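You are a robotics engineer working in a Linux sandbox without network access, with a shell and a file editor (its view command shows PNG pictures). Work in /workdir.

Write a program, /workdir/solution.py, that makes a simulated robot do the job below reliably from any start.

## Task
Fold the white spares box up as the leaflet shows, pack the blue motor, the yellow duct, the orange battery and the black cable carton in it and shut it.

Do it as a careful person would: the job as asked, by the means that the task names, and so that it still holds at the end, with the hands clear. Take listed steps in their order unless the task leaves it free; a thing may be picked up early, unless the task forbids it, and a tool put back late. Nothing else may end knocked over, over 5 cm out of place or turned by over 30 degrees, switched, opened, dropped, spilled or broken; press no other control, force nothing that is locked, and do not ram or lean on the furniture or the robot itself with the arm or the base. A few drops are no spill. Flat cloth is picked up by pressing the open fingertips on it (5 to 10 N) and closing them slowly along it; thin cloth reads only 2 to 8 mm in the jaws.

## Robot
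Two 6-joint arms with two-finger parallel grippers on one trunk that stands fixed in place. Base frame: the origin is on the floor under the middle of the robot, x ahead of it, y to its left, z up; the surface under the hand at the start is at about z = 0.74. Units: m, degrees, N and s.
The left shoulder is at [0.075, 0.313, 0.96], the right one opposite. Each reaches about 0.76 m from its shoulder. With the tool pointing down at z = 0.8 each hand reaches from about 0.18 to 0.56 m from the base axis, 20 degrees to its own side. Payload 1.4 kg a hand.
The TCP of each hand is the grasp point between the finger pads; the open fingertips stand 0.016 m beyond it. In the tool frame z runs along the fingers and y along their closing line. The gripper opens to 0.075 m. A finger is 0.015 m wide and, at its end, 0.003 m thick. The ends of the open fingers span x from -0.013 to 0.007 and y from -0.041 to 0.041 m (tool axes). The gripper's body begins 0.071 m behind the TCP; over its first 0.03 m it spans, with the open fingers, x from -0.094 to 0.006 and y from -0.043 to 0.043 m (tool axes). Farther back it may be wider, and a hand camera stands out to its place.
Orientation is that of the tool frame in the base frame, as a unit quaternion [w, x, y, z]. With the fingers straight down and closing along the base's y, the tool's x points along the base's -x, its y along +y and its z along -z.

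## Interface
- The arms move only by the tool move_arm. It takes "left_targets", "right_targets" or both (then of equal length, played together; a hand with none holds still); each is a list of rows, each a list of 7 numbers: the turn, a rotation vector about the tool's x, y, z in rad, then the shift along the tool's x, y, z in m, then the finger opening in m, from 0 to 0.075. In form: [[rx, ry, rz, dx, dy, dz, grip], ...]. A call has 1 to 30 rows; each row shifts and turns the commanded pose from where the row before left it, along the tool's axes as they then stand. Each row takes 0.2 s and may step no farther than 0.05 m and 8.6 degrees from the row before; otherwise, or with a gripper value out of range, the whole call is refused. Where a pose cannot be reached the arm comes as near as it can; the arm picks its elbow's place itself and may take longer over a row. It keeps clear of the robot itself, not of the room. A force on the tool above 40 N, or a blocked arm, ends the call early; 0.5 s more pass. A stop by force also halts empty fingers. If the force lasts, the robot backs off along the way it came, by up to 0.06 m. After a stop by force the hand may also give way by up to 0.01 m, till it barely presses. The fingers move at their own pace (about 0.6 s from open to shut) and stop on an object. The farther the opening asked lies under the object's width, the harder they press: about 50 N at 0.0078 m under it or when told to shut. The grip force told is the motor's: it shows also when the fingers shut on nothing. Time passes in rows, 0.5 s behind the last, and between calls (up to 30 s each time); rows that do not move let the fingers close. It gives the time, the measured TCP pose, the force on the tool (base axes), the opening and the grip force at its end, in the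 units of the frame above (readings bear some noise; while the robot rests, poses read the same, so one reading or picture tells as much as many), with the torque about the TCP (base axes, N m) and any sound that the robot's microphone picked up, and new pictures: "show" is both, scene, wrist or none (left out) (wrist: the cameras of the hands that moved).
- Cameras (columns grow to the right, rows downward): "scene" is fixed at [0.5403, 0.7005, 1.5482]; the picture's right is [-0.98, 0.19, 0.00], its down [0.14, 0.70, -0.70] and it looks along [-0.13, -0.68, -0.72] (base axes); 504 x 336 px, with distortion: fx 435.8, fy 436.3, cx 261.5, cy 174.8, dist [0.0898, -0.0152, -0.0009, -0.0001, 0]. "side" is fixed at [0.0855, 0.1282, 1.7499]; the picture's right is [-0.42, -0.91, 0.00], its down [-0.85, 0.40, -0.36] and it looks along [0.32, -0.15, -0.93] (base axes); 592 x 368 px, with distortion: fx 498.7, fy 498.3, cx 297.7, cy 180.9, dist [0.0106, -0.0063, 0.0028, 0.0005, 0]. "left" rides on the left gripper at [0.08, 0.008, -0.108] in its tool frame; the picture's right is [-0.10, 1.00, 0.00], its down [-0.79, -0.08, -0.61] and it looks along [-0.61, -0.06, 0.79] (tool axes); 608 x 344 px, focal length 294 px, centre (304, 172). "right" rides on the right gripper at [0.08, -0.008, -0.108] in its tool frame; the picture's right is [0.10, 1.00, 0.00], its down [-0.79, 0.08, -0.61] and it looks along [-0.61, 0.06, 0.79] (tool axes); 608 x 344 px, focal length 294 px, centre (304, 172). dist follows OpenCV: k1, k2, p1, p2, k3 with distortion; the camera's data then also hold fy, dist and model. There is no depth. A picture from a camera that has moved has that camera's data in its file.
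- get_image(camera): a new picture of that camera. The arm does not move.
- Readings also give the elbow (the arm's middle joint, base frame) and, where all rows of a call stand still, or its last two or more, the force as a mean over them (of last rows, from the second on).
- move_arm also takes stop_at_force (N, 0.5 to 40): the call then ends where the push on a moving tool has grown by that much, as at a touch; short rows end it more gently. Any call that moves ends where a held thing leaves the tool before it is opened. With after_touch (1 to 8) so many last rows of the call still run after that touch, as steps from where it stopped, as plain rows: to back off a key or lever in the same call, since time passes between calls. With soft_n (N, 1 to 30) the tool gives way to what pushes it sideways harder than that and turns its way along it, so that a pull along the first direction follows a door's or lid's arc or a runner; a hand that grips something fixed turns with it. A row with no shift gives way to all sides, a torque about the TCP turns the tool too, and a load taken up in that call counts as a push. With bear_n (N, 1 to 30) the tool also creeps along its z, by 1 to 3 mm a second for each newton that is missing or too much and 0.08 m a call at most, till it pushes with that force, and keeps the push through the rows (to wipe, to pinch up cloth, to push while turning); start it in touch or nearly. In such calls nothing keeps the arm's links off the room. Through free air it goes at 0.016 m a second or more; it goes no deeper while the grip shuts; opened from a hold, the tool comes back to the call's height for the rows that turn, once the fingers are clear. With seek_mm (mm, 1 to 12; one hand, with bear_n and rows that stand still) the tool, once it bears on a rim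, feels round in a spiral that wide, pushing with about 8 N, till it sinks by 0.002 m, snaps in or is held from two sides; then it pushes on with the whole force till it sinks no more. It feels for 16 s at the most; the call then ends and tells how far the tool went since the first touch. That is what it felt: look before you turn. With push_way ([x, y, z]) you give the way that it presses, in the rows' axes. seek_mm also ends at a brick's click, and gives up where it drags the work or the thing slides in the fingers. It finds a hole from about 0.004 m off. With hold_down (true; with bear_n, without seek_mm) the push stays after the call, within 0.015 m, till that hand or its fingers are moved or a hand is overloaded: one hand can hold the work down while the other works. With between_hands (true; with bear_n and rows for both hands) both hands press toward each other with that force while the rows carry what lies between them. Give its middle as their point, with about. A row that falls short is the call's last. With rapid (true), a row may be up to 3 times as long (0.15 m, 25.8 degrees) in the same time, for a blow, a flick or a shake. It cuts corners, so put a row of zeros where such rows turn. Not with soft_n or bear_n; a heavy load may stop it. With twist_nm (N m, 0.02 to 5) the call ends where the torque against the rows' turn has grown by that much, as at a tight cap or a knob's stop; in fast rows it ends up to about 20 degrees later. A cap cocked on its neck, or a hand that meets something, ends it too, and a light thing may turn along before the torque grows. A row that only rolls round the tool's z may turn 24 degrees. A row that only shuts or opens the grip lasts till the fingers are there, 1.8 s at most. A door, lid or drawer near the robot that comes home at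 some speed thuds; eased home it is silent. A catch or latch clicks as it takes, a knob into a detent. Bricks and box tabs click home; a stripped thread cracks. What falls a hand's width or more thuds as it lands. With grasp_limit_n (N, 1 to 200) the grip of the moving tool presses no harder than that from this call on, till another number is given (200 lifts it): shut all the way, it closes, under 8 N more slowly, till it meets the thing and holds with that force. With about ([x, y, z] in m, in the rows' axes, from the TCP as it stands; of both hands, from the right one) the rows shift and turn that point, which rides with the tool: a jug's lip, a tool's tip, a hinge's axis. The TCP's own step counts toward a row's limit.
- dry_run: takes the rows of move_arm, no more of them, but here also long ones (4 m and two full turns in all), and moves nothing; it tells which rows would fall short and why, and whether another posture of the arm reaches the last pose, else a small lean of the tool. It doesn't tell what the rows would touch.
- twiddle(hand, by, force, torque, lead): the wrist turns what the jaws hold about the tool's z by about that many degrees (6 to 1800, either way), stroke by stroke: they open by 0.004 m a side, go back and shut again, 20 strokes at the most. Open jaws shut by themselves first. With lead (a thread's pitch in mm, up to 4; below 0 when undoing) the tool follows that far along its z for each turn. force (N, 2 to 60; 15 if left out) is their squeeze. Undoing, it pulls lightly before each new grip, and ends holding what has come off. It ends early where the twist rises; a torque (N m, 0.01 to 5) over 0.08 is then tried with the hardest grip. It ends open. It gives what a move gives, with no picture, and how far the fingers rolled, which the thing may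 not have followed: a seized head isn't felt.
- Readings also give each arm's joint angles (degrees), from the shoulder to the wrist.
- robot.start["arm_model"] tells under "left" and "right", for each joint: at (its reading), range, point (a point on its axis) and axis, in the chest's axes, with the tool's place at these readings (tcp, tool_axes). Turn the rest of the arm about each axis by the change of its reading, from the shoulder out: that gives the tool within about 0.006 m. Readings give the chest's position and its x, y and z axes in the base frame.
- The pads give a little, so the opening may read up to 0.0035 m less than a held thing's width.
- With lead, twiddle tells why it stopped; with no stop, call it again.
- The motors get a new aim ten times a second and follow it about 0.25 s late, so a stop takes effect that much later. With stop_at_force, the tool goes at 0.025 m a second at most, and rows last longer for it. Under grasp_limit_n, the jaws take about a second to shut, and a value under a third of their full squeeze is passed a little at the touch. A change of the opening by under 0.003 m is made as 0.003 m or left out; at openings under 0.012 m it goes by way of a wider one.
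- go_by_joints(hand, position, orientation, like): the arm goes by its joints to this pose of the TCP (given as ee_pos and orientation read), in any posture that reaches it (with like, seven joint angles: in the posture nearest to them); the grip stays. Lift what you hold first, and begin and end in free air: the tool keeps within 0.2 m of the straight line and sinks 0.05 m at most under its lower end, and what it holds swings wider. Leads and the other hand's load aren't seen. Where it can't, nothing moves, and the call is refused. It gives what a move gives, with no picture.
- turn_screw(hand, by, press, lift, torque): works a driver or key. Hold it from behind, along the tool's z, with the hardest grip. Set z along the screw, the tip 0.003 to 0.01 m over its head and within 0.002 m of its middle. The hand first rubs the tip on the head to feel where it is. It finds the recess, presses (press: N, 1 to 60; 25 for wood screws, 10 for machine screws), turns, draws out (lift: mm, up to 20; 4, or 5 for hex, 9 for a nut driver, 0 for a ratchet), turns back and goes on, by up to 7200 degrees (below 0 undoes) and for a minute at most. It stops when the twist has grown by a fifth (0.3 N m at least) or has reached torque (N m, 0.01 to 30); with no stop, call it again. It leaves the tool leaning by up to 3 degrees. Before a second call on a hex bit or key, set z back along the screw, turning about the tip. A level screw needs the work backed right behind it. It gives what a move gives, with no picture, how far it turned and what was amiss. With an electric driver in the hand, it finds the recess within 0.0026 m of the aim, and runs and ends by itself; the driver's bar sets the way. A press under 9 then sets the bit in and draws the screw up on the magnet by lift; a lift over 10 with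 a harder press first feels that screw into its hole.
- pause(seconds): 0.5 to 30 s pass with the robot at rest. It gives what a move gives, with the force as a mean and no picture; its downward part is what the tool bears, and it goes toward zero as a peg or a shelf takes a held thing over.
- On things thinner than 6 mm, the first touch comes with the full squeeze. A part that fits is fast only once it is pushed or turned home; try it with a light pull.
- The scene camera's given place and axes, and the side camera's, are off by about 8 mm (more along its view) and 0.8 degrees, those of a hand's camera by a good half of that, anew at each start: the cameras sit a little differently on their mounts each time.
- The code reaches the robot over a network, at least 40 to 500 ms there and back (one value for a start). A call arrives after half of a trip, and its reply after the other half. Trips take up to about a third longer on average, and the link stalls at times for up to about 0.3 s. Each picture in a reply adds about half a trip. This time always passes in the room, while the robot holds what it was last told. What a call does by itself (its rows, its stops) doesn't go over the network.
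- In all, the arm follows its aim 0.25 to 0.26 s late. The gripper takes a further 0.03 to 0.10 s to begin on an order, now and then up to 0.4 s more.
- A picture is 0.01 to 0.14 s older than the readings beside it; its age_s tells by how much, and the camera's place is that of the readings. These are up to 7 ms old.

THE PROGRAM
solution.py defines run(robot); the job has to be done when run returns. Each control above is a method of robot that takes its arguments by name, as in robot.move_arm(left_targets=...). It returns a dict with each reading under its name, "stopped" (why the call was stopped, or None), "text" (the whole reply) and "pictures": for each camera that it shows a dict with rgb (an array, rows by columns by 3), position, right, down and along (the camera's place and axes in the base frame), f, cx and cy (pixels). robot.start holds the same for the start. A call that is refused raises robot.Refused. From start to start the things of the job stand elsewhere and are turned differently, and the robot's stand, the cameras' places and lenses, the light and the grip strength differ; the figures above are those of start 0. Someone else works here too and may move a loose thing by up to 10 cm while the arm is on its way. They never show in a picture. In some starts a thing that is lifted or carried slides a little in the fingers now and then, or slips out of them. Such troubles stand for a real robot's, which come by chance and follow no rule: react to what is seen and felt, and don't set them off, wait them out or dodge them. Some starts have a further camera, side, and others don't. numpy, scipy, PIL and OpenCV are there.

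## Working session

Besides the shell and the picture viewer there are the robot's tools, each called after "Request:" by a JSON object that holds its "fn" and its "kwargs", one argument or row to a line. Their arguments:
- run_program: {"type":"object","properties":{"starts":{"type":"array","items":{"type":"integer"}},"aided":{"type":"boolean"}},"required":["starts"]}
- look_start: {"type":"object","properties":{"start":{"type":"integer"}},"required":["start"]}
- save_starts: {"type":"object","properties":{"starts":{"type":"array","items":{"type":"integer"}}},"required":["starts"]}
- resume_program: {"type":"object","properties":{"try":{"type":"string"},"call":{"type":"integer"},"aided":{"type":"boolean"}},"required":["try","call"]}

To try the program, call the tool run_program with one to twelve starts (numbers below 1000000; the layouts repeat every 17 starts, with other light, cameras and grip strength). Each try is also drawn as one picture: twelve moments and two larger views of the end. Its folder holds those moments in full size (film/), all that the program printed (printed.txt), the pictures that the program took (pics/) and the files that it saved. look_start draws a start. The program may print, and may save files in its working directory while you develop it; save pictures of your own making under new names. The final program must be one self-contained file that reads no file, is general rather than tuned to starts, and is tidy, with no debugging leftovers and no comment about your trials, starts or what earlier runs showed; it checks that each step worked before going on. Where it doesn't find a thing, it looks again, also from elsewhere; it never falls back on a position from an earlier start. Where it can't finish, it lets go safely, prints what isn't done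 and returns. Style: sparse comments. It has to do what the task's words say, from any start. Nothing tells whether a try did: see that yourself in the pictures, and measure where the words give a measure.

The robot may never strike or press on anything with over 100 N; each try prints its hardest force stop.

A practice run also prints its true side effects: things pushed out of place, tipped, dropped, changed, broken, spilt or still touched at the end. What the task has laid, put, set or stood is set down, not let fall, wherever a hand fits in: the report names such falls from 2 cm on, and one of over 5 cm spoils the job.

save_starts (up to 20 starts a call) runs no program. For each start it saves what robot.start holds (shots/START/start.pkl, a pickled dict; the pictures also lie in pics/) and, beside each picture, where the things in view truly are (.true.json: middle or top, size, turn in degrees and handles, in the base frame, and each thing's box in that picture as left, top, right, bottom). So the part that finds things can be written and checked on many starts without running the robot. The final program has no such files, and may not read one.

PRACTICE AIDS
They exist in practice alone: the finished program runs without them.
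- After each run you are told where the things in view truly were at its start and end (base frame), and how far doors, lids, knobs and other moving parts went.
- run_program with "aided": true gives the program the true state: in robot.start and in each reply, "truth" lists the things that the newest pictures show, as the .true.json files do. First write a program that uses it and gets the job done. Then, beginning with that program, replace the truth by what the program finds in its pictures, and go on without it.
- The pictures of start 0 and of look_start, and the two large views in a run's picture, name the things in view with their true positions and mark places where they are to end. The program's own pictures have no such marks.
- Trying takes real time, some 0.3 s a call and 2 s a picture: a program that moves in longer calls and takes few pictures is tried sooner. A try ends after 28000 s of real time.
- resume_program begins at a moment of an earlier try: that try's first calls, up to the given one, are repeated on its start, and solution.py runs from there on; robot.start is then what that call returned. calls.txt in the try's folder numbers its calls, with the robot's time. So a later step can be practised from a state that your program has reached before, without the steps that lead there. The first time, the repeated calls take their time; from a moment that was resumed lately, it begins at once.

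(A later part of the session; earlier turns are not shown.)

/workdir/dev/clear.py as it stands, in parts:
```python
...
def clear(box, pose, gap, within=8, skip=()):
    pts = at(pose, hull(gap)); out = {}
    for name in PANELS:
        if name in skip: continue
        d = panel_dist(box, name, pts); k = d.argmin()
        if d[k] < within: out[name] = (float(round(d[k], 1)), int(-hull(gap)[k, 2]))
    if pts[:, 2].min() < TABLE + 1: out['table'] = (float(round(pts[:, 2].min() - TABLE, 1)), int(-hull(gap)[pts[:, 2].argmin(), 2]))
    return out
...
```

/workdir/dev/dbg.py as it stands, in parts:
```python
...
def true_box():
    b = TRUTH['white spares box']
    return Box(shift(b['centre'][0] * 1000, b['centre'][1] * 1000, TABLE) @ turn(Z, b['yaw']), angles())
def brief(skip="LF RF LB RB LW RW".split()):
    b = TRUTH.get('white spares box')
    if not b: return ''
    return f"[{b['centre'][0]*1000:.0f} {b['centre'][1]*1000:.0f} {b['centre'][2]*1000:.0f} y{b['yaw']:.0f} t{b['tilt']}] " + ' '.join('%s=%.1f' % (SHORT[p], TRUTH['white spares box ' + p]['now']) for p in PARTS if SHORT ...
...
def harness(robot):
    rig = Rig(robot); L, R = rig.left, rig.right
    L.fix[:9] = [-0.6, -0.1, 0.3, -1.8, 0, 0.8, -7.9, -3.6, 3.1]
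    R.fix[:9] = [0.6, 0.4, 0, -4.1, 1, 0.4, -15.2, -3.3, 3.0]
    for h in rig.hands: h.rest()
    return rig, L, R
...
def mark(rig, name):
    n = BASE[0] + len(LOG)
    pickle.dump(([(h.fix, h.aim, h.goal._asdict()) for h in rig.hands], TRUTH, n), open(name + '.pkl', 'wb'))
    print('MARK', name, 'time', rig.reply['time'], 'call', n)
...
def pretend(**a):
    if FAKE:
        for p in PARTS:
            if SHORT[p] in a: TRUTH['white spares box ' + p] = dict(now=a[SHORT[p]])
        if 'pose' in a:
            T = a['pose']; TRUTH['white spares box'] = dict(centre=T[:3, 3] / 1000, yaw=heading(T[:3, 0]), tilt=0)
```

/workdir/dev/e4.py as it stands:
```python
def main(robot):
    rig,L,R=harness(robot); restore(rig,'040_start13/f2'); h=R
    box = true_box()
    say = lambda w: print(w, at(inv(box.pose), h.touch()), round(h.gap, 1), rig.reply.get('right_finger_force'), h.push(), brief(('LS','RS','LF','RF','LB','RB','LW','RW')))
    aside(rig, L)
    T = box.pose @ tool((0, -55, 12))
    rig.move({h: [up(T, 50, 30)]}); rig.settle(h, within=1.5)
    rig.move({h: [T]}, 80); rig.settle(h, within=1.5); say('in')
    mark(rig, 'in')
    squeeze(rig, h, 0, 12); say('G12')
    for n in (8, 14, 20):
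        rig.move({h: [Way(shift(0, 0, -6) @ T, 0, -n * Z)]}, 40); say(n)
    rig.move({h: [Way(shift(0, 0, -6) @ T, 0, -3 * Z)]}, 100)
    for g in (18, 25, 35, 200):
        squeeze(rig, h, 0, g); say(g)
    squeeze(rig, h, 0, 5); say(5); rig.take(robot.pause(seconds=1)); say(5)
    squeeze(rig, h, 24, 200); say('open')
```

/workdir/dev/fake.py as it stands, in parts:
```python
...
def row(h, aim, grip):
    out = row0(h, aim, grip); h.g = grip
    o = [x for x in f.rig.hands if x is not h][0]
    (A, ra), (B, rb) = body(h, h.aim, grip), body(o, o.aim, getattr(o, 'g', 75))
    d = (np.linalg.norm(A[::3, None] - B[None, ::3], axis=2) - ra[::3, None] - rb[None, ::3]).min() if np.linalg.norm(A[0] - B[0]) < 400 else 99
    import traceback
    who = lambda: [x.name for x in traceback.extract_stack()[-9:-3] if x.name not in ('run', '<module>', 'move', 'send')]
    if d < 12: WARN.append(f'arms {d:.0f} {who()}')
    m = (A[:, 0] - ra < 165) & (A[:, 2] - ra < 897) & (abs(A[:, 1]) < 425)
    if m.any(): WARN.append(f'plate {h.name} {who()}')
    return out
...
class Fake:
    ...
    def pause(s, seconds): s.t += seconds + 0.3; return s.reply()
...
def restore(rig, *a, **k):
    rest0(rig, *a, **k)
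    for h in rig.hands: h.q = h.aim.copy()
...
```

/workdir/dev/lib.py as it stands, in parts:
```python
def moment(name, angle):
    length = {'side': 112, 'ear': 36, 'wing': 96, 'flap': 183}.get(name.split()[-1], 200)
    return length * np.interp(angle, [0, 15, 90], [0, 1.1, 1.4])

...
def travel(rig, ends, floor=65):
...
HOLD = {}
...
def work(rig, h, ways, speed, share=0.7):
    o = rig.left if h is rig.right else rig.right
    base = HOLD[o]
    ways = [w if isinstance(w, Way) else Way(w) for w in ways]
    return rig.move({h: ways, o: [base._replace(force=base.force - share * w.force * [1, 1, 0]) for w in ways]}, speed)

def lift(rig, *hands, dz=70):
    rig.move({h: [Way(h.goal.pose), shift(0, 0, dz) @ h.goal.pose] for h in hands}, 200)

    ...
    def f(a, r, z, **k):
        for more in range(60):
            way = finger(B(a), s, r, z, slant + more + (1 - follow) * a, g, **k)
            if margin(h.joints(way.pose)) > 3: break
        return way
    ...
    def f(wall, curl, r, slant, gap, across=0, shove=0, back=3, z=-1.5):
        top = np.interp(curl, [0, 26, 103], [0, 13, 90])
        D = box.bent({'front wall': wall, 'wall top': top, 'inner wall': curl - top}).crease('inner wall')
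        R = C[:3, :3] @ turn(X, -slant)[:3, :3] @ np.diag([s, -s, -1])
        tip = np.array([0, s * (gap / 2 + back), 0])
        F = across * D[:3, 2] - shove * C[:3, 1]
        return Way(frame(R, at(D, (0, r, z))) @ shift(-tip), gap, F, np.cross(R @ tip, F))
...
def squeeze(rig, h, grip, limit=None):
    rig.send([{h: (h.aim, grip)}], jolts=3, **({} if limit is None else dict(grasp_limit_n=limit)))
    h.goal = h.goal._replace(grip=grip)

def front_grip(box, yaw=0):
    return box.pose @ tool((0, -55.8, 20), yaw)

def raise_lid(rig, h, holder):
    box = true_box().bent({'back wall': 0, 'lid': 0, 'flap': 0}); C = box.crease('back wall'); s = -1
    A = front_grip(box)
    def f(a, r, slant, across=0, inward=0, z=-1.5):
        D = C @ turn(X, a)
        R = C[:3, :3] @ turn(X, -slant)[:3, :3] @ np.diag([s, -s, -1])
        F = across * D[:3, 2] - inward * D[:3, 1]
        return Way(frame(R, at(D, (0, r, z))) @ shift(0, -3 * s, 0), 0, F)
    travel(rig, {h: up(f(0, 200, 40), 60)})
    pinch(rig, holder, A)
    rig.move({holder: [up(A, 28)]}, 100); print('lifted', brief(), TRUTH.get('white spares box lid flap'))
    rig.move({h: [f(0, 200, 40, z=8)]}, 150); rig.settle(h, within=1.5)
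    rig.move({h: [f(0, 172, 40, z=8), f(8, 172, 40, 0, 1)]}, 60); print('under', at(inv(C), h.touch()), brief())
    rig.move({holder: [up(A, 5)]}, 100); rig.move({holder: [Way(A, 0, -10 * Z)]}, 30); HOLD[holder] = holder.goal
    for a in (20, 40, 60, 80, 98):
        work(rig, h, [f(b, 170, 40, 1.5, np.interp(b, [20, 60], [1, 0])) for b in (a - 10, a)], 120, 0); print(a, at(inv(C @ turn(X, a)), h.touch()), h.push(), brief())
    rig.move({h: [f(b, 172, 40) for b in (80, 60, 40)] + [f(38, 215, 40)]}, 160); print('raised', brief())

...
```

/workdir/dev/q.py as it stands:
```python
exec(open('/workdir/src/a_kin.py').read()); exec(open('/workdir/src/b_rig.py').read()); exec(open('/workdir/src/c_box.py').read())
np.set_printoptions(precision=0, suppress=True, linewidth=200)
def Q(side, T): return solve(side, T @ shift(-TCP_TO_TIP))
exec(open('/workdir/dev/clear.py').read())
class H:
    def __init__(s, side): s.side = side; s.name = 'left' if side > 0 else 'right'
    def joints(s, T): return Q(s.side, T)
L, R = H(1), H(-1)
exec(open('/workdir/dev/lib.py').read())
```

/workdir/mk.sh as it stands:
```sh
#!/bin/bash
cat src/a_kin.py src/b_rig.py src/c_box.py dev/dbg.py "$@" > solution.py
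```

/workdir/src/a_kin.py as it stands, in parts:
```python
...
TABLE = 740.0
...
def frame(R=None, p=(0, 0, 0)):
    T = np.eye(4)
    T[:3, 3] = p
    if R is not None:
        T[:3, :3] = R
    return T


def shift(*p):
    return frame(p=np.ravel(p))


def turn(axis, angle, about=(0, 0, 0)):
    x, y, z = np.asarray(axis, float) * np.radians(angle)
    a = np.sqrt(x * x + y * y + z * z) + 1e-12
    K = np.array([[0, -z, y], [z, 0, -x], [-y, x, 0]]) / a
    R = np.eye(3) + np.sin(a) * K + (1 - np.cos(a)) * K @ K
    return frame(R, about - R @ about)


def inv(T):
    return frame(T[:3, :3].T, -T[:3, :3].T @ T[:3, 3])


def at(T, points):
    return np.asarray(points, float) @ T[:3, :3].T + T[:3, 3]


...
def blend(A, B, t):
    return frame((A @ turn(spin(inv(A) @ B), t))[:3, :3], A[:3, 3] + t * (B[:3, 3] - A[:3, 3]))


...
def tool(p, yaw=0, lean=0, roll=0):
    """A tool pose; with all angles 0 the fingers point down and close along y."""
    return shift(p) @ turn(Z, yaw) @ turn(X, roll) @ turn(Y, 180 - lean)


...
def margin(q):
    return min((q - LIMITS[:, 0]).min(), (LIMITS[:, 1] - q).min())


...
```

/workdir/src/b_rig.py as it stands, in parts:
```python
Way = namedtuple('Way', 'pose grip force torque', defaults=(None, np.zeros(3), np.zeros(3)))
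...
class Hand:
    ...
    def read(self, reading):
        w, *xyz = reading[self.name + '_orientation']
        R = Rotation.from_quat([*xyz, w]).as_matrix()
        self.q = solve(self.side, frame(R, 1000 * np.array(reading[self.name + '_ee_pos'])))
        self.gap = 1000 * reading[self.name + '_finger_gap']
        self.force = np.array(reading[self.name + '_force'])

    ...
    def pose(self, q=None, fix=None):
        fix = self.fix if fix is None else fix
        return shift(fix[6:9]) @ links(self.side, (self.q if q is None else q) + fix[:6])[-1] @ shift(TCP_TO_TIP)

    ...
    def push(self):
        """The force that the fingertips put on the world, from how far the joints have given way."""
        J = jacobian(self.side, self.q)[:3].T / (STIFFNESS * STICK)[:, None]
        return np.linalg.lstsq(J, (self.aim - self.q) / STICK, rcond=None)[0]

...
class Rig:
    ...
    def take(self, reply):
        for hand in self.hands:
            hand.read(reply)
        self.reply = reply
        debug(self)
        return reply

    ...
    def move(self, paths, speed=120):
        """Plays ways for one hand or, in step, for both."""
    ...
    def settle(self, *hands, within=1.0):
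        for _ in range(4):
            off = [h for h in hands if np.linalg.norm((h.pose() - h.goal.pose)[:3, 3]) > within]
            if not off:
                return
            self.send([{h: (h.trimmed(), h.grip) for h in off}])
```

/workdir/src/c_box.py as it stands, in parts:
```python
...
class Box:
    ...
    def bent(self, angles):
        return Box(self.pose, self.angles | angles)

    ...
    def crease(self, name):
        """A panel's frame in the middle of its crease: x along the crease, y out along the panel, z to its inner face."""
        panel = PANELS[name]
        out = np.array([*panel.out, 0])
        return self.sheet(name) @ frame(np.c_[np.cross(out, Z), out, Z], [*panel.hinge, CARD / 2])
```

```bash
cd /workdir && cat >> dev/lib.py <<'E'

def wing_frame(box, name, a):
    """x toward the flap, y out along the wing, z = x cross y."""
    C = box.bent({name: a}).crease(name)
    return C if name[0] == 'l' else C @ np.diag([-1, 1, -1, 1])

def wing_pinch(box, name, a, beta, r=25, u=28):
    return wing_frame(box, name, a) @ frame(np.array([[0, 0, -1], [-1, 0, 0], [0, 1, 0]]), (u, r, 0)) @ turn(Y, beta)
E
cat > /tmp/s1.py <<'E'
exec(open('/workdir/dev/q.py').read())
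base={'left side':90,'right side':90,'left front ear':90,'right front ear':90,'left back ear':84,'right back ear':84,'front wall':90,'wall top':85,'inner wall':95,'back wall':47,'lid':12}
b=Box(shift(375,-10,740),base)
T=wing_pinch(b,'left wing',0,20); print(np.round(T,2), np.linalg.det(T[:3,:3]))
for name in ('left wing','right wing'):
  for beta in (0,20,35,50,70):
    print(name,beta,[ (a,clear(b.bent({name:a}),wing_pinch(b,name,a,beta,26,28),2.2,1,(name,))) for a in (140,150,160)])
  break
for yaw in (0,20,40,60,90):
  for pos in ((375,-10),(420,-30)):
    b=Box(shift(*pos,740)@turn(Z,yaw),base)
    for name in ('left wing','right wing'):
      for h in (L,R):
        out=[]
        for beta in (0,20,35,50):
            ok=[a for a in range(0,165,5) if margin(h.joints(wing_pinch(b,name,a,beta)))>3 and at(wing_pinch(b,name,a,beta),(100,0,-131))[0]>175]
            out.append((ok[0],ok[-1],len(ok)==(ok[-1]-ok[0])//5+1) if ok else None)
        if any(out): print(yaw,pos,name,h.name,out)
E
python /tmp/s1.py
```

```text
[[  1.   0.   0. 253.]
 [  0.  -1.  -0. 119.]
 [  0.   1.  -1. 842.]
 [  0.   0.   0.   1.]] 0.9999999999997281
left wing 0 [(140, {'lid': (0.7, 27), 'flap': (-1.4, 45)}), (150, {'lid': (-1.4, 21), 'flap': (-1.3, 36)}), (160, {'lid': (-1.3, 9), 'flap': (-1.5, 57)})]
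left wing 20 [(140, {}), (150, {'flap': (-1.5, 39)}), (160, {'lid': (-1.3, 18), 'flap': (-1.5, 76)})]
left wing 35 [(140, {}), (150, {'flap': (-0.7, 76)}), (160, {'lid': (-0.9, 24), 'flap': (-1.5, 42)})]
left wing 50 [(140, {}), (150, {'flap': (-1.0, 76)}), (160, {'lid': (-1.3, 76), 'flap': (-1.4, 60)})]
left wing 70 [(140, {}), (150, {}), (160, {'lid': (-1.4, 90), 'flap': (-1.4, 63)})]
0 (375, -10) left wing left [(30, 160, True), (10, 160, True), (10, 160, True), (10, 115, True)]
0 (375, -10) left wing right [None, None, (10, 120, False), (0, 130, False)]
0 (375, -10) right wing left [(0, 135, True), (70, 145, True), (90, 155, True), (100, 155, True)]
0 (420, -30) left wing left [(30, 160, True), (15, 160, True), (5, 140, True), (5, 100, True)]
0 (420, -30) left wing right [None, None, (5, 115, False), (0, 125, False)]
0 (420, -30) right wing left [(35, 135, True), (90, 145, True), (100, 150, True), (105, 155, True)]
20 (375, -10) left wing left [(0, 105, True), (0, 160, True), (0, 160, True), (40, 160, True)]
20 (375, -10) left wing right [None, (0, 115, False), (0, 120, False), (100, 125, True)]
20 (375, -10) right wing left [(0, 160, True), (0, 160, True), (75, 160, True), (95, 160, True)]
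20 (375, -10) right wing right [None, None, None, (90, 90, True)]
20 (420, -30) left wing left [(0, 160, True), (0, 160, True), (0, 160, True), (0, 90, True)]
20 (420, -30) left wing right [None, (100, 110, True), (95, 115, True), (90, 120, True)]
20 (420, -30) right wing left [(0, 160, True), (0, 160, False), (90, 160, True), (110, 160, True)]
20 (420, -30) right wing right [None, None, None, (95, 95, True)]
40 (375, -10) left wing left [(0, 50, True), (0, 25, True), (100, 160, True), (65, 160, True)]
40 (375, -10) left wing right [None, None, (100, 125, True), (75, 120, True)]
40 (375, -10) right wing left [(0, 160, True), (0, 160, True), (0, 160, True), (0, 160, False)]
40 (375, -10) right wing right [None, None, (95, 105, True), (95, 110, True)]
40 (420, -30) left wing left [(0, 90, True), (0, 160, True), (0, 160, True), (20, 160, False)]
40 (420, -30) left wing right [None, (80, 130, True), (70, 120, True), (65, 115, True)]
40 (420, -30) right wing left [(0, 160, True), (0, 160, True), (0, 160, True), (110, 160, True)]
40 (420, -30) right wing right [None, None, (100, 110, True), (100, 115, True)]
60 (375, -10) left wing left [(0, 15, True), None, None, (95, 160, True)]
60 (375, -10) left wing right [None, None, None, (75, 120, True)]
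60 (375, -10) right wing left [(0, 160, True), (0, 160, True), (0, 160, True), (0, 160, True)]
60 (375, -10) right wing right [(95, 105, True), (90, 120, True), (95, 125, True), (95, 130, True)]
60 (420, -30) left wing left [(0, 55, True), (0, 75, True), (0, 160, False), (110, 160, True)]
60 (420, -30) left wing right [None, (50, 75, True), (40, 130, True), (35, 115, True)]
60 (420, -30) right wing left [(0, 160, True), (0, 160, True), (0, 160, True), (0, 160, False)]
60 (420, -30) right wing right [(90, 115, True), (95, 125, True), (95, 130, True), (100, 135, True)]
90 (375, -10) left wing left [(0, 0, True), None, (85, 115, True), (100, 160, True)]
90 (375, -10) left wing right [None, None, (65, 115, True), (15, 125, True)]
90 (375, -10) right wing left [None, None, (65, 115, True), (15, 115, True)]
90 (375, -10) right wing right [(0, 0, True), None, (85, 115, True), (95, 160, True)]
90 (420, -30) left wing left [(0, 140, False), (85, 150, True), (100, 155, True), (110, 160, True)]
90 (420, -30) left wing right [(10, 160, False), (0, 160, True), (0, 160, True), (0, 115, True)]
90 (420, -30) right wing left [(20, 160, False), (5, 160, True), (0, 160, True), (0, 100, True)]
90 (420, -30) right wing right [(0, 145, False), (55, 155, True), (85, 160, True), (100, 160, True)]
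```

```bash
cd /workdir && cat >> dev/lib.py <<'E'

def flap_pinch(box, bw, lid, fl, lean=0, r=14, along=0):
    C = box.bent({'back wall': bw, 'lid': lid, 'flap': fl}).crease('flap')
    return C @ frame(np.array([[-1, 0, 0], [0, 0, -1], [0, -1, 0]]), (along, r, 0)) @ turn(Y, -lean)
E
cat > /tmp/s1.py <<'E'
exec(open('/workdir/dev/q.py').read())
base={'left side':90,'right side':90,'left front ear':90,'right front ear':90,'left back ear':84,'right back ear':84,'front wall':90,'wall top':85,'inner wall':95,'back wall':47,'lid':12}
for yaw in (0,20,-20):
  b=Box(shift(375,-10,740)@turn(Z,yaw),base)
  for h in (L,R):
    for lean in (0,20,40):
      print(yaw,h.name,lean,[int(margin(h.joints(flap_pinch(b,*k,lean)))) for k in ((47,12,0),(40,5,30),(35,0,60),(35,0,90),(35,0,110),(35,0,135),(47,12,110),(47,12,135))])
T=flap_pinch(b,35,0,110,20); print(T, L.joints(T))
b=Box(shift(375,-10,740),base)
for fl in (110,135,150): print(clear(b.bent({'back wall':35,'lid':0,'flap':fl}),flap_pinch(b,35,0,fl),2.2,8,('flap',)))
E
python /tmp/s1.py
```

```text
0 left 0 [40, 37, 31, 8, -15, -54, -58, -80]
0 left 20 [46, 50, 56, 33, 10, -31, -53, -84]
0 left 40 [26, 29, 35, 37, 24, -4, -18, -72]
0 right 0 [-26, -13, -4, 48, 49, 32, 33, -19]
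0 right 20 [-19, -5, -4, 59, 52, 15, 19, -22]
0 right 40 [-10, -4, 42, 55, 46, 6, 8, -24]
20 left 0 [45, 48, 34, 4, -20, -57, -61, -77]
20 left 20 [29, 37, 48, 15, -8, -44, -60, -78]
20 left 40 [18, 25, 38, 26, 2, -29, -43, -78]
20 right 0 [-23, -12, -4, 44, 39, 19, 16, -32]
20 right 20 [-12, -4, 37, 71, 55, 19, 27, -25]
20 right 40 [20, 41, 62, 58, 42, 3, 8, -27]
-20 left 0 [16, 21, 24, 16, 0, -47, -52, -88]
-20 left 20 [51, 53, 56, 49, 30, 7, -13, -98]
-20 left 40 [46, 45, 44, 46, 30, 11, 8, -59]
-20 right 0 [-28, -15, -4, 50, 46, 24, 26, -17]
-20 right 20 [-25, -10, -4, 45, 41, 15, 16, -21]
-20 right 40 [-22, -6, -4, 41, 37, 12, 13, -21]
[[ -1.   0.   1. 433.]
 [  1.   1.   1. 150.]
 [ -0.   1.  -1. 835.]
 [  0.   0.   0.   1.]] [ 44.  43.  94.  43. 147.  13.]
{}
{'lid': (5.6, 0)}
{'right back ear': (5.6, 104), 'back wall': (6.5, 76), 'lid': (1.9, 76), 'right wing': (6.3, 76)}
```

```bash
cd /workdir && cat > /tmp/s1.py <<'E'
exec(open('/workdir/dev/q.py').read())
base={'left side':90,'right side':90,'left front ear':90,'right front ear':90,'left back ear':84,'right back ear':84,'front wall':90,'wall top':85,'inner wall':95,'back wall':47,'lid':12}
b=Box(shift(375,-10,740),base)
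name='left wing'
for beta in (10,20,30,40,55):
  for r,u in ((26,28),(29,28),(29,24),(32,24),(32,18),(26,22)):
    def amax(skip):
        for a in range(130,175,2):
            if clear(b.bent({name:a}),wing_pinch(b,name,a,beta,r,u),2.2,0,skip): return a-2
    P=at(inv(wing_frame(b,name,0))@wing_pinch(b,name,0,beta,r,u),[(x,0,z) for z in np.arange(0,-30,-1.) for x in np.arange(np.interp(-z,[0,16,46],[-6,-21,-49]),9.1,1)])
    inside=(P[:,1]<33)&(P[:,0]<48-P[:,1]*14/33)
    print(beta,r,u,'all',amax((name,)),'noflap',amax((name,'flap')),'area',inside.sum(),'r span',P[inside,1].min().round(),P[inside,1].max().round())
E
python /tmp/s1.py
```

```text
10 26 28 all 132 noflap 148 area 143 r span 17.0 33.0
10 29 28 all 134 noflap 152 area 105 r span 20.0 33.0
10 29 24 all 134 noflap 150 area 149 r span 20.0 33.0
10 32 24 all 136 noflap 152 area 104 r span 23.0 33.0
10 32 18 all 136 noflap 148 area 150 r span 23.0 33.0
10 26 22 all 130 noflap 144 area 225 r span 17.0 33.0
20 26 28 all 140 noflap 152 area 134 r span 18.0 33.0
20 29 28 all 142 noflap 156 area 96 r span 21.0 33.0
20 29 24 all 142 noflap 154 area 131 r span 21.0 33.0
20 32 24 all 144 noflap 156 area 86 r span 24.0 33.0
20 32 18 all 142 noflap 154 area 119 r span 24.0 33.0
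20 26 22 all 140 noflap 150 area 203 r span 18.0 33.0
30 26 28 all 146 noflap 156 area 125 r span 18.0 33.0
30 29 28 all 148 noflap 158 area 86 r span 21.0 33.0
30 29 24 all 146 noflap 156 area 117 r span 21.0 33.0
30 32 24 all 146 noflap 158 area 73 r span 24.0 33.0
30 32 18 all 142 noflap 156 area 94 r span 24.0 33.0
30 26 22 all 142 noflap 154 area 183 r span 18.0 33.0
40 26 28 all 146 noflap 156 area 119 r span 19.0 33.0
40 29 28 all 148 noflap 156 area 77 r span 22.0 33.0
40 29 24 all 146 noflap 156 area 104 r span 22.0 33.0
40 32 24 all 146 noflap 156 area 60 r span 25.0 33.0
40 32 18 all 146 noflap 154 area 68 r span 25.0 33.0
40 26 22 all 142 noflap 154 area 169 r span 19.0 33.0
55 26 28 all 148 noflap 154 area 115 r span 21.0 33.0
55 29 28 all 148 noflap 154 area 71 r span 24.0 33.0
55 29 24 all 148 noflap 154 area 91 r span 24.0 33.0
55 32 24 all 150 noflap 154 area 45 r span 27.0 33.0
55 32 18 all 150 noflap 154 area 46 r span 27.0 33.0
55 26 22 all 148 noflap 152 area 152 r span 21.0 33.0
```

```bash
cd /workdir && cat > /tmp/s1.py <<'E'
exec(open('/workdir/dev/q.py').read())
base={'left side':90,'right side':90,'left front ear':90,'right front ear':90,'left back ear':84,'right back ear':84,'front wall':90,'wall top':85,'inner wall':95,'back wall':47,'lid':12}
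def room(b,name,beta,h=L):
    Ts=[wing_pinch(b,name,a,beta,27,25) for a in range(0,161,10)]
    Ts+=[Ts[0]@shift(0,0,-45),Ts[9]@shift(0,0,-45)]
    return int(min(margin(h.joints(T)) for T in Ts)), int(min(at(T,(100,0,-131))[0] for T in Ts))
for bw in (40,50):
 for yaw in (10,20,30,40):
  for pos in ((375,-10),(375,-50),(400,-30),(400,20),(350,-50)):
    b=Box(shift(*pos,740)@turn(Z,yaw),base|{'back wall':bw})
    print(bw,yaw,pos,[room(b,n,be) for n in ('left wing','right wing') for be in (20,30)], int(margin(R.joints(front_grip(b)))), [int(min(margin(h.joints(flap_pinch(b,*k,35))) for k in ((bw,12,0),(40,5,30),(35,0,60),(35,0,90),(35,0,112)))) for h in (L,R)])
E
python /tmp/s1.py
```

```text
40 10 (375, -10) [(-1, 216), (-1, 205), (-15, 407), (-24, 423)] 40 [10, -12]
40 10 (375, -50) [(5, 216), (7, 205), (-8, 407), (-21, 423)] 43 [0, -11]
40 10 (400, -30) [(3, 241), (2, 230), (-13, 432), (-23, 448)] 38 [5, -9]
40 10 (400, 20) [(-3, 241), (-6, 230), (-17, 432), (-26, 448)] 32 [20, -10]
40 10 (350, -50) [(5, 191), (7, 180), (5, 382), (-22, 398)] 47 [0, -14]
40 20 (375, -10) [(7, 181), (12, 166), (15, 363), (-8, 379)] 38 [-3, -5]
40 20 (375, -50) [(16, 181), (21, 166), (21, 363), (-2, 379)] 41 [-12, 7]
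40 20 (400, -30) [(12, 206), (16, 191), (12, 388), (-19, 404)] 35 [-8, -4]
40 20 (400, 20) [(2, 206), (4, 191), (5, 388), (-23, 404)] 29 [3, -4]
40 20 (350, -50) [(17, 156), (23, 141), (23, 338), (5, 354)] 45 [-11, 5]
40 30 (375, -10) [(21, 151), (29, 134), (26, 320), (14, 335)] 35 [-12, 18]
40 30 (375, -50) [(30, 151), (33, 134), (32, 320), (20, 335)] 40 [-22, 30]
40 30 (400, -30) [(25, 176), (32, 159), (29, 345), (12, 360)] 33 [-19, 27]
40 30 (400, 20) [(14, 176), (20, 159), (22, 345), (4, 360)] 26 [-7, -4]
40 30 (350, -50) [(32, 126), (34, 109), (28, 295), (25, 310)] 43 [-19, 26]
40 40 (375, -10) [(30, 128), (34, 109), (26, 275), (31, 291)] 33 [-19, 39]
40 40 (375, -50) [(34, 128), (32, 109), (33, 275), (31, 291)] 38 [-30, 39]
40 40 (400, -30) [(37, 153), (32, 134), (33, 300), (30, 316)] 31 [-28, 39]
40 40 (400, 20) [(29, 153), (35, 134), (25, 300), (23, 316)] 23 [-15, 35]
40 40 (350, -50) [(30, 103), (33, 84), (30, 250), (33, 266)] 42 [-26, 34]
50 10 (375, -10) [(12, 223), (11, 213), (-16, 414), (-24, 430)] 40 [10, -5]
50 10 (375, -50) [(19, 223), (19, 213), (-13, 414), (-22, 430)] 43 [0, 7]
50 10 (400, -30) [(13, 248), (16, 238), (-14, 439), (-22, 455)] 38 [5, -4]
50 10 (400, 20) [(6, 248), (6, 238), (-17, 439), (-25, 455)] 32 [20, -4]
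50 10 (350, -50) [(19, 198), (20, 188), (-4, 389), (-22, 405)] 47 [0, 8]
50 20 (375, -10) [(21, 194), (21, 182), (8, 377), (-21, 393)] 38 [-3, 14]
50 20 (375, -50) [(30, 194), (18, 182), (11, 377), (-18, 393)] 41 [-12, 27]
50 20 (400, -30) [(26, 219), (18, 207), (1, 402), (-20, 418)] 35 [-8, 22]
50 20 (400, 20) [(16, 219), (17, 207), (-2, 402), (-23, 418)] 29 [3, -4]
50 20 (350, -50) [(30, 169), (19, 157), (17, 352), (-2, 368)] 45 [-11, 25]
50 30 (375, -10) [(32, 171), (19, 157), (24, 339), (7, 355)] 35 [-12, 34]
50 30 (375, -50) [(30, 171), (15, 157), (24, 339), (6, 355)] 40 [-22, 40]
50 30 (400, -30) [(30, 196), (16, 182), (21, 364), (0, 380)] 33 [-19, 40]
50 30 (400, 20) [(27, 196), (20, 182), (17, 364), (-2, 380)] 26 [-7, 27]
50 30 (350, -50) [(31, 146), (17, 132), (27, 314), (12, 330)] 43 [-19, 35]
50 40 (375, -10) [(31, 153), (18, 139), (29, 301), (15, 318)] 33 [-19, 46]
50 40 (375, -50) [(28, 153), (13, 139), (27, 301), (12, 318)] 38 [-30, 39]
50 40 (400, -30) [(29, 178), (13, 164), (26, 326), (10, 343)] 31 [-28, 46]
50 40 (400, 20) [(32, 178), (19, 164), (28, 326), (14, 343)] 23 [-15, 45]
50 40 (350, -50) [(29, 128), (15, 114), (29, 276), (15, 293)] 42 [-26, 34]
```

```bash
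cd /workdir && python - <<'E'
s=open('dev/lib.py').read()
s=s.replace('''    for a in (20, 40, 60, 80, 98):
        work(rig, h, [f(b, 170, 40, 1.5''','''    for a in (20, 40, 60, 80, 98, 114):
        work(rig, h, [f(b, 170 - 0.15 * max(b - 60, 0), 40 - 0.3 * max(b - 80, 0), 1.5''')
s=s.replace("rig.move({h: [f(b, 172, 40) for b in (80, 60, 40)] + [f(38, 215, 40)]}, 160)","rig.take(rig.robot.pause(seconds=2)); print(brief())\n    rig.move({h: [f(b, 170, 40) for b in (100, 80, 60, 50)] + [f(48, 215, 40)]}, 160)")
s+='''
def click(rig, h):
    box = true_box(); T = box.pose @ tool((0, -55, 6))
    squeeze(rig, h, 0, 12)
    rig.move({h: [Way(T, 0, -14 * Z)]}, 40)
    rig.move({h: [Way(T, 0, -3 * Z)]}, 100)
    squeeze(rig, h, 24, 200); lift(rig, h, dz=60); print('clicked', brief())

def place(rig, holder, target):
    A, B = holder.goal.pose, front_grip(Box(target))
    rig.move({holder: [Way(A), Way(blend(A, B, 0.5)), Way(B)]}, 120); rig.settle(holder, within=1.5)
    rig.move({holder: [Way(B, 0, -10 * Z)]}, 60); HOLD[holder] = holder.goal
    pretend(pose=target); print('placed', brief())

def fold_wing(rig, h, name, lid, beta=30, to=158, hold=3):
    box = true_box().bent(lid); sg = 1 if name[0] == 'l' else -1
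    axis = wing_frame(box, name, 0)[:3, 0] * sg
    def way(a, g, m=0, out=0):
        return Way(wing_pinch(box, name, a, beta, 27, 25) @ shift(0, 0, -out), g, 0 * Z, m * axis)
    travel(rig, {h: way(0, 45, 0, 50)}, 150)
    rig.move({h: [way(0, 45, 0, 25)]}, 200); rig.settle(h, within=1.5)
    rig.move({h: [way(0, 45), way(0, 0), way(0, 0)]}, 80); print('wing gap', h.gap, brief(()))
    for aa in ((20, 40, 60, 80), (100, 120), (140,), (150,), (to,)):
        rig.move({h: [way(a, 0, moment(name, a) * (1 + 0.05 * max(a - 140, 0))) for a in aa]}, 100); print(aa[-1], round(h.gap, 1), h.push(), brief(('LS','RS','LF','RF','LB','RB','FW','WT','IW')))
    rig.take(rig.robot.pause(seconds=hold))
    rig.move({h: [way(a, 0, (a - 86) * 1.8) for a in np.linspace(to, 90, 4)[1:]] + [way(90, 16), way(90, 16, 0, 50)]}, 100); print('wing done', brief(('LS','RS','LF','RF','LB','RB','FW','WT','IW')))

def fold_flap(rig, h, lid, to=112, lean=35):
    box = true_box(); bw, ld = lid['back wall'], lid['lid']
    def way(fl, g, m=0, out=0):
        t = np.interp(fl, [0, 70], [0, 1])
        return Way(flap_pinch(box, bw - 10 * t, ld - 10 * t, fl, lean) @ shift(0, 0, -out), g, 0 * Z, m * box.pose[:3, 0])
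    say = lambda w: print(w, round(h.gap, 1), h.push(), brief(('LS','RS','LF','RF','LB','RB','FW','WT','IW')))
    travel(rig, {h: way(0, 50, 0, 50)}, 150)
    rig.move({h: [way(0, 50, 0, 30)]}, 200); rig.settle(h, within=1.5)
    rig.move({h: [way(0, 50), way(0, 0), way(0, 0)]}, 80); say('flap gap')
    for aa in ((20, 40, 60), (80, 100), (to,)):
        rig.move({h: [way(a, 0, moment('flap', a)) for a in aa]}, 100); say(aa[-1])
    rig.move({h: [way(a, 0, (a - 56) * 4) for a in np.linspace(to, 58, 4)[1:]] + [way(58, 40), way(58, 40, 0, 50)]}, 100); say('flap done')
'''
open('dev/lib.py','w').write(s)
open('dev/e4.py','w').write('''def main(robot):
    rig,L,R=harness(robot); restore(rig,'041_start13/in')
    click(rig,R); mark(rig,'f')
    raise_lid(rig,L,R); mark(rig,'g')
    lid={'back wall':47,'lid':13}
    place(rig,R,shift(385,-35,TABLE)@turn(Z,18))
    fold_wing(rig,L,'left wing',lid); mark(rig,'h')
    place(rig,R,shift(365,-30,TABLE)@turn(Z,40))
    fold_wing(rig,L,'right wing',lid); mark(rig,'i')
    place(rig,R,shift(385,0,TABLE)@turn(Z,-10))
    fold_flap(rig,L,lid); mark(rig,'j')
''')
E
./mk.sh dev/clear.py dev/lib.py dev/e4.py && python dev/fake.py | tail -8
```

```text
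 fake ok, time 117
WARN arms 7 ['main', 'raise_lid', 'work']
WARN plate left ['main', 'fold_wing', 'travel']
WARN plate left ['main', 'fold_wing']
```

```bash
cd /workdir && sed -i "s/if m.any(): WARN.append(f'plate {h.name} {who()}')/if m.any(): WARN.append(f'plate {h.name} {(A[m][0]\/20).round()*20} r{ra[m][0]} tip {(A[0]\/30).round()*30} {who()}')/" dev/fake.py && sed -i 's/for a in (20, 40, 60, 80, 98, 114)/for a in (20, 40, 60, 80, 98, 110)/' dev/lib.py && ./mk.sh dev/clear.py dev/lib.py dev/e4.py && python dev/fake.py | tail -12
```

```text
WARN plate left [160.  80. 840.] r0.0 tip [210.  30. 870.] ['main', 'fold_wing']
WARN plate left [160.  60. 840.] r0.0 tip [210.  30. 870.] ['main', 'fold_wing']
WARN plate left [160.  60. 840.] r0.0 tip [240.  30. 840.] ['main', 'fold_wing']
WARN plate left [160.  60. 840.] r0.0 tip [210.  30. 840.] ['main', 'fold_wing']
WARN plate left [160.  40. 840.] r0.0 tip [210.  30. 840.] ['main', 'fold_wing']
WARN plate left [160.  60. 840.] r0.0 tip [210.  60. 840.] ['main', 'fold_wing']
WARN plate left [160.  40. 860.] r0.0 tip [210.  30. 840.] ['main', 'fold_wing']
WARN plate left [160.  20. 860.] r0.0 tip [210.  30. 840.] ['main', 'fold_wing']
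WARN plate left [160.  20. 860.] r0.0 tip [240.  30. 840.] ['main', 'fold_wing']
WARN plate left [160.   0. 860.] r0.0 tip [240.  30. 840.] ['main', 'fold_wing']
WARN plate left [160.  -0. 880.] r0.0 tip [240.  30. 840.] ['main', 'fold_wing']
WARN plate left [160.  -0. 900.] r0.0 tip [240.  30. 840.] ['main', 'fold_wing']
```

```bash
cd /workdir && sed -i 's/shift(385,-35,TABLE)@turn(Z,18)/shift(415,-45,TABLE)@turn(Z,17)/' dev/e4.py && ./mk.sh dev/clear.py dev/lib.py dev/e4.py && python dev/fake.py | tail -12
```

```text
WARN plate left [160.  60. 880.] r0.0 tip [240.  30. 870.] ['main', 'fold_wing', 'travel']
WARN plate left [160.  80. 880.] r0.0 tip [240.  30. 870.] ['main', 'fold_wing', 'travel']
WARN plate left [160.  60. 860.] r0.0 tip [240.  30. 870.] ['main', 'fold_wing']
WARN plate left [160.  60. 840.] r0.0 tip [240.  30. 870.] ['main', 'fold_wing']
WARN plate left [160.  60. 820.] r0.0 tip [270.  30. 840.] ['main', 'fold_wing']
WARN plate left [160.  40. 840.] r0.0 tip [240.  30. 840.] ['main', 'fold_wing']
WARN plate left [160.  20. 860.] r0.0 tip [240.  30. 840.] ['main', 'fold_wing']
WARN plate left [160.  20. 840.] r0.0 tip [240.  30. 840.] ['main', 'fold_wing']
WARN plate left [160.   0. 860.] r0.0 tip [240.  30. 840.] ['main', 'fold_wing']
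WARN plate left [160.  -0. 880.] r0.0 tip [270.  30. 840.] ['main', 'fold_wing']
WARN plate left [140.  -0. 880.] r0.0 tip [270.  30. 840.] ['main', 'fold_wing']
WARN plate left [160. -20. 880.] r0.0 tip [270.  30. 840.] ['main', 'fold_wing']
```

```bash
cd /workdir && sed -i 's/shift(415,-45,TABLE)@turn(Z,17)/shift(445,-50,TABLE)@turn(Z,7)/' dev/e4.py && ./mk.sh dev/clear.py dev/lib.py dev/e4.py && python dev/fake.py | tail -12
```

```text
 fake ok, time 118
WARN plate left [160. 120. 900.] r0.0 tip [300.  60. 900.] ['main', 'fold_wing', 'travel']
WARN plate left [160. 100. 880.] r0.0 tip [270.  60. 870.] ['main', 'fold_wing', 'travel']
WARN plate left [160. 100. 860.] r0.0 tip [300.  60. 870.] ['main', 'fold_wing']
WARN plate left [160. 100. 860.] r0.0 tip [300.  30. 840.] ['main', 'fold_wing']
WARN plate left [160. 100. 860.] r0.0 tip [300.  60. 840.] ['main', 'fold_wing']
WARN plate left [160.  80. 880.] r0.0 tip [300.  60. 840.] ['main', 'fold_wing']
WARN plate left [160.  60. 880.] r0.0 tip [300.  60. 840.] ['main', 'fold_wing']
```

```bash
cd /workdir && sed -i "s/shift(445,-50,TABLE)@turn(Z,7)/shift(450,-50,TABLE)@turn(Z,7)/; s/fold_wing(rig,L,'left wing',lid)/fold_wing(rig,L,'left wing',lid,24)/" dev/e4.py && ./mk.sh dev/clear.py dev/lib.py dev/e4.py && python dev/fake.py | tail -12
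```

```text
Traceback (most recent call last):
  File "/workdir/dev/fake.py", line 59, in <module>
    with contextlib.redirect_stdout(out): ns['run'](f)
                                          ~~~~~~~~~^^^
  File "<string>", line 364, in run
  File "<string>", line 775, in main
  File "<string>", line 751, in fold_wing
  File "<string>", line 272, in move
  File "<string>", line 194, in lead
Trouble: the left hand cannot reach [312.  60. 840.] [  52.    1.  155.  -11.   96. -118.]
```

Request:
{"fn": "resume_program", "kwargs": {
  "try": "041_start13",
  "call": 239,
  "aided": true
}}

```text
start 13: the program crashed; ended at 449 s after 35 calls; force stops 0; side effects: kit box front is still touched; kit box inner is still touched; picture: runs/042_start13/film.png
truly, at the start (base frame, m): white spares box middle [0.365, 0.034, 0.741], turned -98.0 degrees; blue motor middle [0.445, 0.357, 0.754], turned -2.0 degrees; white spares box inside top [0.367, 0.034, 0.743], turned -98.0 degrees; yellow duct middle [0.388, 0.245, 0.753], turned -75.0 degrees; orange battery middle [0.396, -0.182, 0.75], turned -99.0 degrees; black cable carton middle [0.605, -0.148, 0.749], turned 174.0 degrees; white spares box right side middle [0.347, -0.087, 0.741], turned to 0.0 degrees (shut 90.0, open 0.0); white spares box right front ear middle [0.267, -0.075, 0.741], turned to -0.0 degrees (shut 90.0, open 0.0); white spares box left front ear middle [0.302, 0.166, 0.741], turned to -0.0 degrees (shut 90.0, open 0.0); white spares box left side middle [0.383, 0.155, 0.741], turned to 0.0 degrees (shut 90.0, open 0.0); white spares box right back ear middle [0.426, -0.098, 0.741], turned to 0.0 degrees (shut 90.0, open 0.0); white spares box front wall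 middle [0.286, 0.045, 0.741], turned to -0.0 degrees (shut 90.0, open 0.0); white spares box left back ear middle [0.461, 0.143, 0.741], turned to 0.0 degrees (shut 90.0, open 0.0); white spares box wall top middle [0.263, 0.049, 0.741], turned to -0.0 degrees (shut 90.0, open 0.0); white spares box inner wall middle [0.239, 0.052, 0.741], turned to -0.0 degrees (shut 90.0, open 0.0); white spares box back wall middle [0.444, 0.022, 0.741], turned to -0.0 degrees (shut 90.0, open 0.0)
truly, at the end (base frame, m): white spares box middle [0.457, -0.049, 0.743], turned 7.0 degrees; blue motor middle [0.445, 0.357, 0.754], turned -2.0 degrees; white spares box inside top [0.457, -0.047, 0.745], turned 7.0 degrees; yellow duct middle [0.321, 0.34, 0.753], turned -75.0 degrees; orange battery middle [0.328, -0.254, 0.75], turned 179.0 degrees; black cable carton middle [0.605, -0.148, 0.749], turned 174.0 degrees; white spares box wall top middle [0.463, -0.104, 0.785], turned to 81.9 degrees (shut 90.0, open 0.0); white spares box inner wall middle [0.463, -0.101, 0.765], turned to 98.7 degrees (shut 90.0, open 0.0); white spares box front wall middle [0.464, -0.108, 0.764], turned to 89.5 degrees (shut 90.0, open 0.0); white spares box left side middle [0.356, -0.06, 0.762], turned to 89.9 degrees (shut 90.0, open 0.0); white spares box right side middle [0.558, -0.037, 0.766], turned to 90.1 degrees (shut 90.0, open 0.0); white spares box lid flap middle [0.437, 0.108, 0.875], turned to 1.5 degrees (shut 90.0, open 0.0); white spares box back wall middle [0.448, 0.024, 0.758], turned to 45.1 degrees (shut 90.0, open 0.0); white spares box left back ear middle [0.372, -0.001, 0.762], turned to 86.0 degrees (shut 90.0, open 0.0); white spares box right back ear middle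 [0.528, 0.017, 0.765], turned to 86.1 degrees (shut 90.0, open 0.0); white spares box lid middle [0.442, 0.069, 0.817], turned to 10.6 degrees (shut 90.0, open 0.0)
truly, parts that move: white spares box right side turns from 90 (shut) to 0 (open) degrees: 0 at the start, 0 to 90.1 on the way, 90.1 at the end; white spares box right front ear turns from 90 (shut) to 0 (open) degrees: -0 at the start, -0 to -0 on the way, -0 at the end; white spares box left front ear turns from 90 (shut) to 0 (open) degrees: -0 at the start, -0 to -0 on the way, -0 at the end; white spares box left side turns from 90 (shut) to 0 (open) degrees: 0 at the start, 0 to 90.1 on the way, 89.9 at the end; white spares box right back ear turns from 90 (shut) to 0 (open) degrees: 0 at the start, 0 to 87.8 on the way, 86.1 at the end; white spares box front wall turns from 90 (shut) to 0 (open) degrees: -0 at the start, -0 to 90.5 on the way, 89.5 at the end; white spares box left back ear turns from 90 (shut) to 0 (open) degrees: 0 at the start, 0 to 90.1 on the way, 86 at the end; white spares box wall top turns from 90 (shut) to 0 (open) degrees: -0 at the start, -0 to 82.3 on the way, 81.9 at the end
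  ! heard: click, click
clicked [375 -7 742 y-2 t0] LS=90.1 RS=90.1 FW=89.3 WT=81.7 IW=97.2
MARK f time 407.6 call 244
gap 8.6
lifted [376 -8 770 y-2 t1] LS=90.1 RS=90.1 FW=89.5 WT=82.0 IW=98.6 {'name': 'white spares box lid flap', 'centre': [0.383, 0.216, 0.768], 'handles': [[0.384, 0.225, 0.768]], 'moves': 'turns', 'axis': [1.0, -0.04, 0.0], 'pivot': [0.383, 0.2, 0.768], 'now': 0.0, 'shut_open': [90.0, 0.0]}
under [ -3.2 176.   22.5] [376 -8 770 y-2 t1] LS=90.1 RS=90.1 FW=89.5 WT=82.0 IW=98.6 BW=1.4 LID=1.1
20 [ -3.5 176.5  -2.2] [ 0.1 -2.1  4.4] [375 -8 742 y-2 t0] LS=90.1 RS=90.1 FW=90.4 WT=82.0 IW=98.7 BW=11.3 LID=10.6 FL=1.5
40 [ -1.9 174.8  -3.9] [ 0.  -1.3  5.1] [375 -8 742 y-2 t0] LS=90.1 RS=90.1 FW=90.4 WT=82.0 IW=98.7 BW=26.4 LID=15.3 FL=2.9
60 [ -3.2 166.4  -2.3] [-0.   1.9  8. ] [375 -8 742 y-2 t1] LS=89.9 RS=90.1 FW=90.5 WT=82.0 IW=98.7 BW=42.8 LID=19.2 FL=3.1
80 [ -1.8 162.    3. ] [0.2 3.  7.6] [375 -8 742 y-2 t1] LS=89.9 RS=90.1 FW=90.5 WT=82.0 IW=98.7 BW=65.2 LID=18.6 FL=2.8
98 [ -2.3 155.7   5.1] [0.2 2.2 7.3] [375 -8 742 y-2 t1] LS=89.9 RS=90.1 FW=90.4 WT=82.0 IW=98.7 BW=85.6 LID=17.2 FL=2.1
110 [  0.4 152.2   2.1] [-0.7  0.9  6. ] [375 -8 742 y-2 t1] LS=89.9 RS=90.1 FW=90.5 WT=82.0 IW=98.7 BW=90.6 LID=25.8 FL=2.0
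[375 -8 742 y-2 t1] LS=89.9 RS=90.1 FW=90.5 WT=82.0 IW=98.7 BW=90.6 LID=25.8 FL=2.0
raised [375 -8 741 y-2 t0] LS=89.9 RS=90.1 FW=89.9 WT=82.0 IW=98.7 BW=45.4 LID=10.6 FL=1.5
MARK g time 442.2 call 268
placed [457 -49 743 y7 t1] LS=89.9 RS=90.1 FW=89.5 WT=81.9 IW=98.7 BW=45.1 LID=10.6 FL=1.5
Traceback (most recent call last):
  File "solution.py", line 364, in run
    main(robot)
    ~~~~^^^^^^^
  File "solution.py", line 775, in main
    fold_wing(rig,L,'left wing',lid,24); mark(rig,'h')
    ~~~~~~~~~^^^^^^^^^^^^^^^^^^^^^^^^^^
  File "solution.py", line 749, in fold_wing
    travel(rig, {h: way(0, 45, 0, 50)}, 150)
    ~~~~~~^^^^^^^^^^^^^^^^^^^^^^^^^^^^^^^^^^
  File "solution.py", line 440, in travel
    if margin(q1) < 0.2: raise Trouble(f'{h.name} cannot reach {end.pose[:3,3]} {q1}')
                         ^^^^^^^^^^^^^^^^^^^^^^^^^^^^^^^^^^^^^^^^^^^^^^^^^^^^^^^^^^^^^
<run_path>.Trouble: left cannot reach [295.5  81.7 879.4] [  51.9  -15.5  155.3    4.4   96.1 -118.1]
```

```bash
cd /workdir && python - <<'E'
s=open('dev/lib.py').read()
s=s.replace('''    travel(rig, {h: way(0, 45, 0, 50)}, 150)
    rig.move({h: [way(0, 45, 0, 25)]}, 200); rig.settle(h, within=1.5)
    rig.move({h: [way(0, 45), way(0, 0), way(0, 0)]}, 80)''','''    a0 = next(a for a in range(0, 30, 2) if min(margin(h.joints(way(a, 0, 0, o).pose)) for o in (0, 50)) > 3)
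    travel(rig, {h: way(a0, 50, 0, 50)}, 150)
    rig.move({h: [way(a0, 50, 0, 25)]}, 200); rig.settle(h, within=1.5)
    rig.move({h: [way(a0, 50), way(a0, 0), way(a0, 0)]}, 80)''')
s=s.replace("for aa in ((20, 40, 60, 80), (100, 120)","for aa in ((30, 45, 60, 80), (100, 120)")
open('dev/lib.py','w').write(s)
open('dev/e4.py','w').write('''def main(robot):
    rig,L,R=harness(robot); restore(rig,'042_start13/g')
    lid={'back wall':45,'lid':11}
    place(rig,R,shift(445,-50,TABLE)@turn(Z,7))
    fold_wing(rig,L,'left wing',lid,24); mark(rig,'h')
    place(rig,R,shift(365,-30,TABLE)@turn(Z,40))
    fold_wing(rig,L,'right wing',lid); mark(rig,'i')
    place(rig,R,shift(385,0,TABLE)@turn(Z,-10))
    fold_flap(rig,L,lid); mark(rig,'j')
''')
E
./mk.sh dev/clear.py dev/lib.py dev/e4.py && python dev/fake.py | tail -12
```

```text
 fake ok, time 82
WARN plate left [160. 100. 900.] r0.0 tip [270.  60. 870.] ['main', 'fold_wing', 'travel']
WARN plate left [160. 120. 880.] r0.0 tip [270.  60. 870.] ['main', 'fold_wing', 'travel']
WARN plate left [160. 120. 880.] r0.0 tip [300.  60. 870.] ['main', 'fold_wing']
WARN plate left [160. 120. 880.] r0.0 tip [300.  60. 840.] ['main', 'fold_wing']
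```

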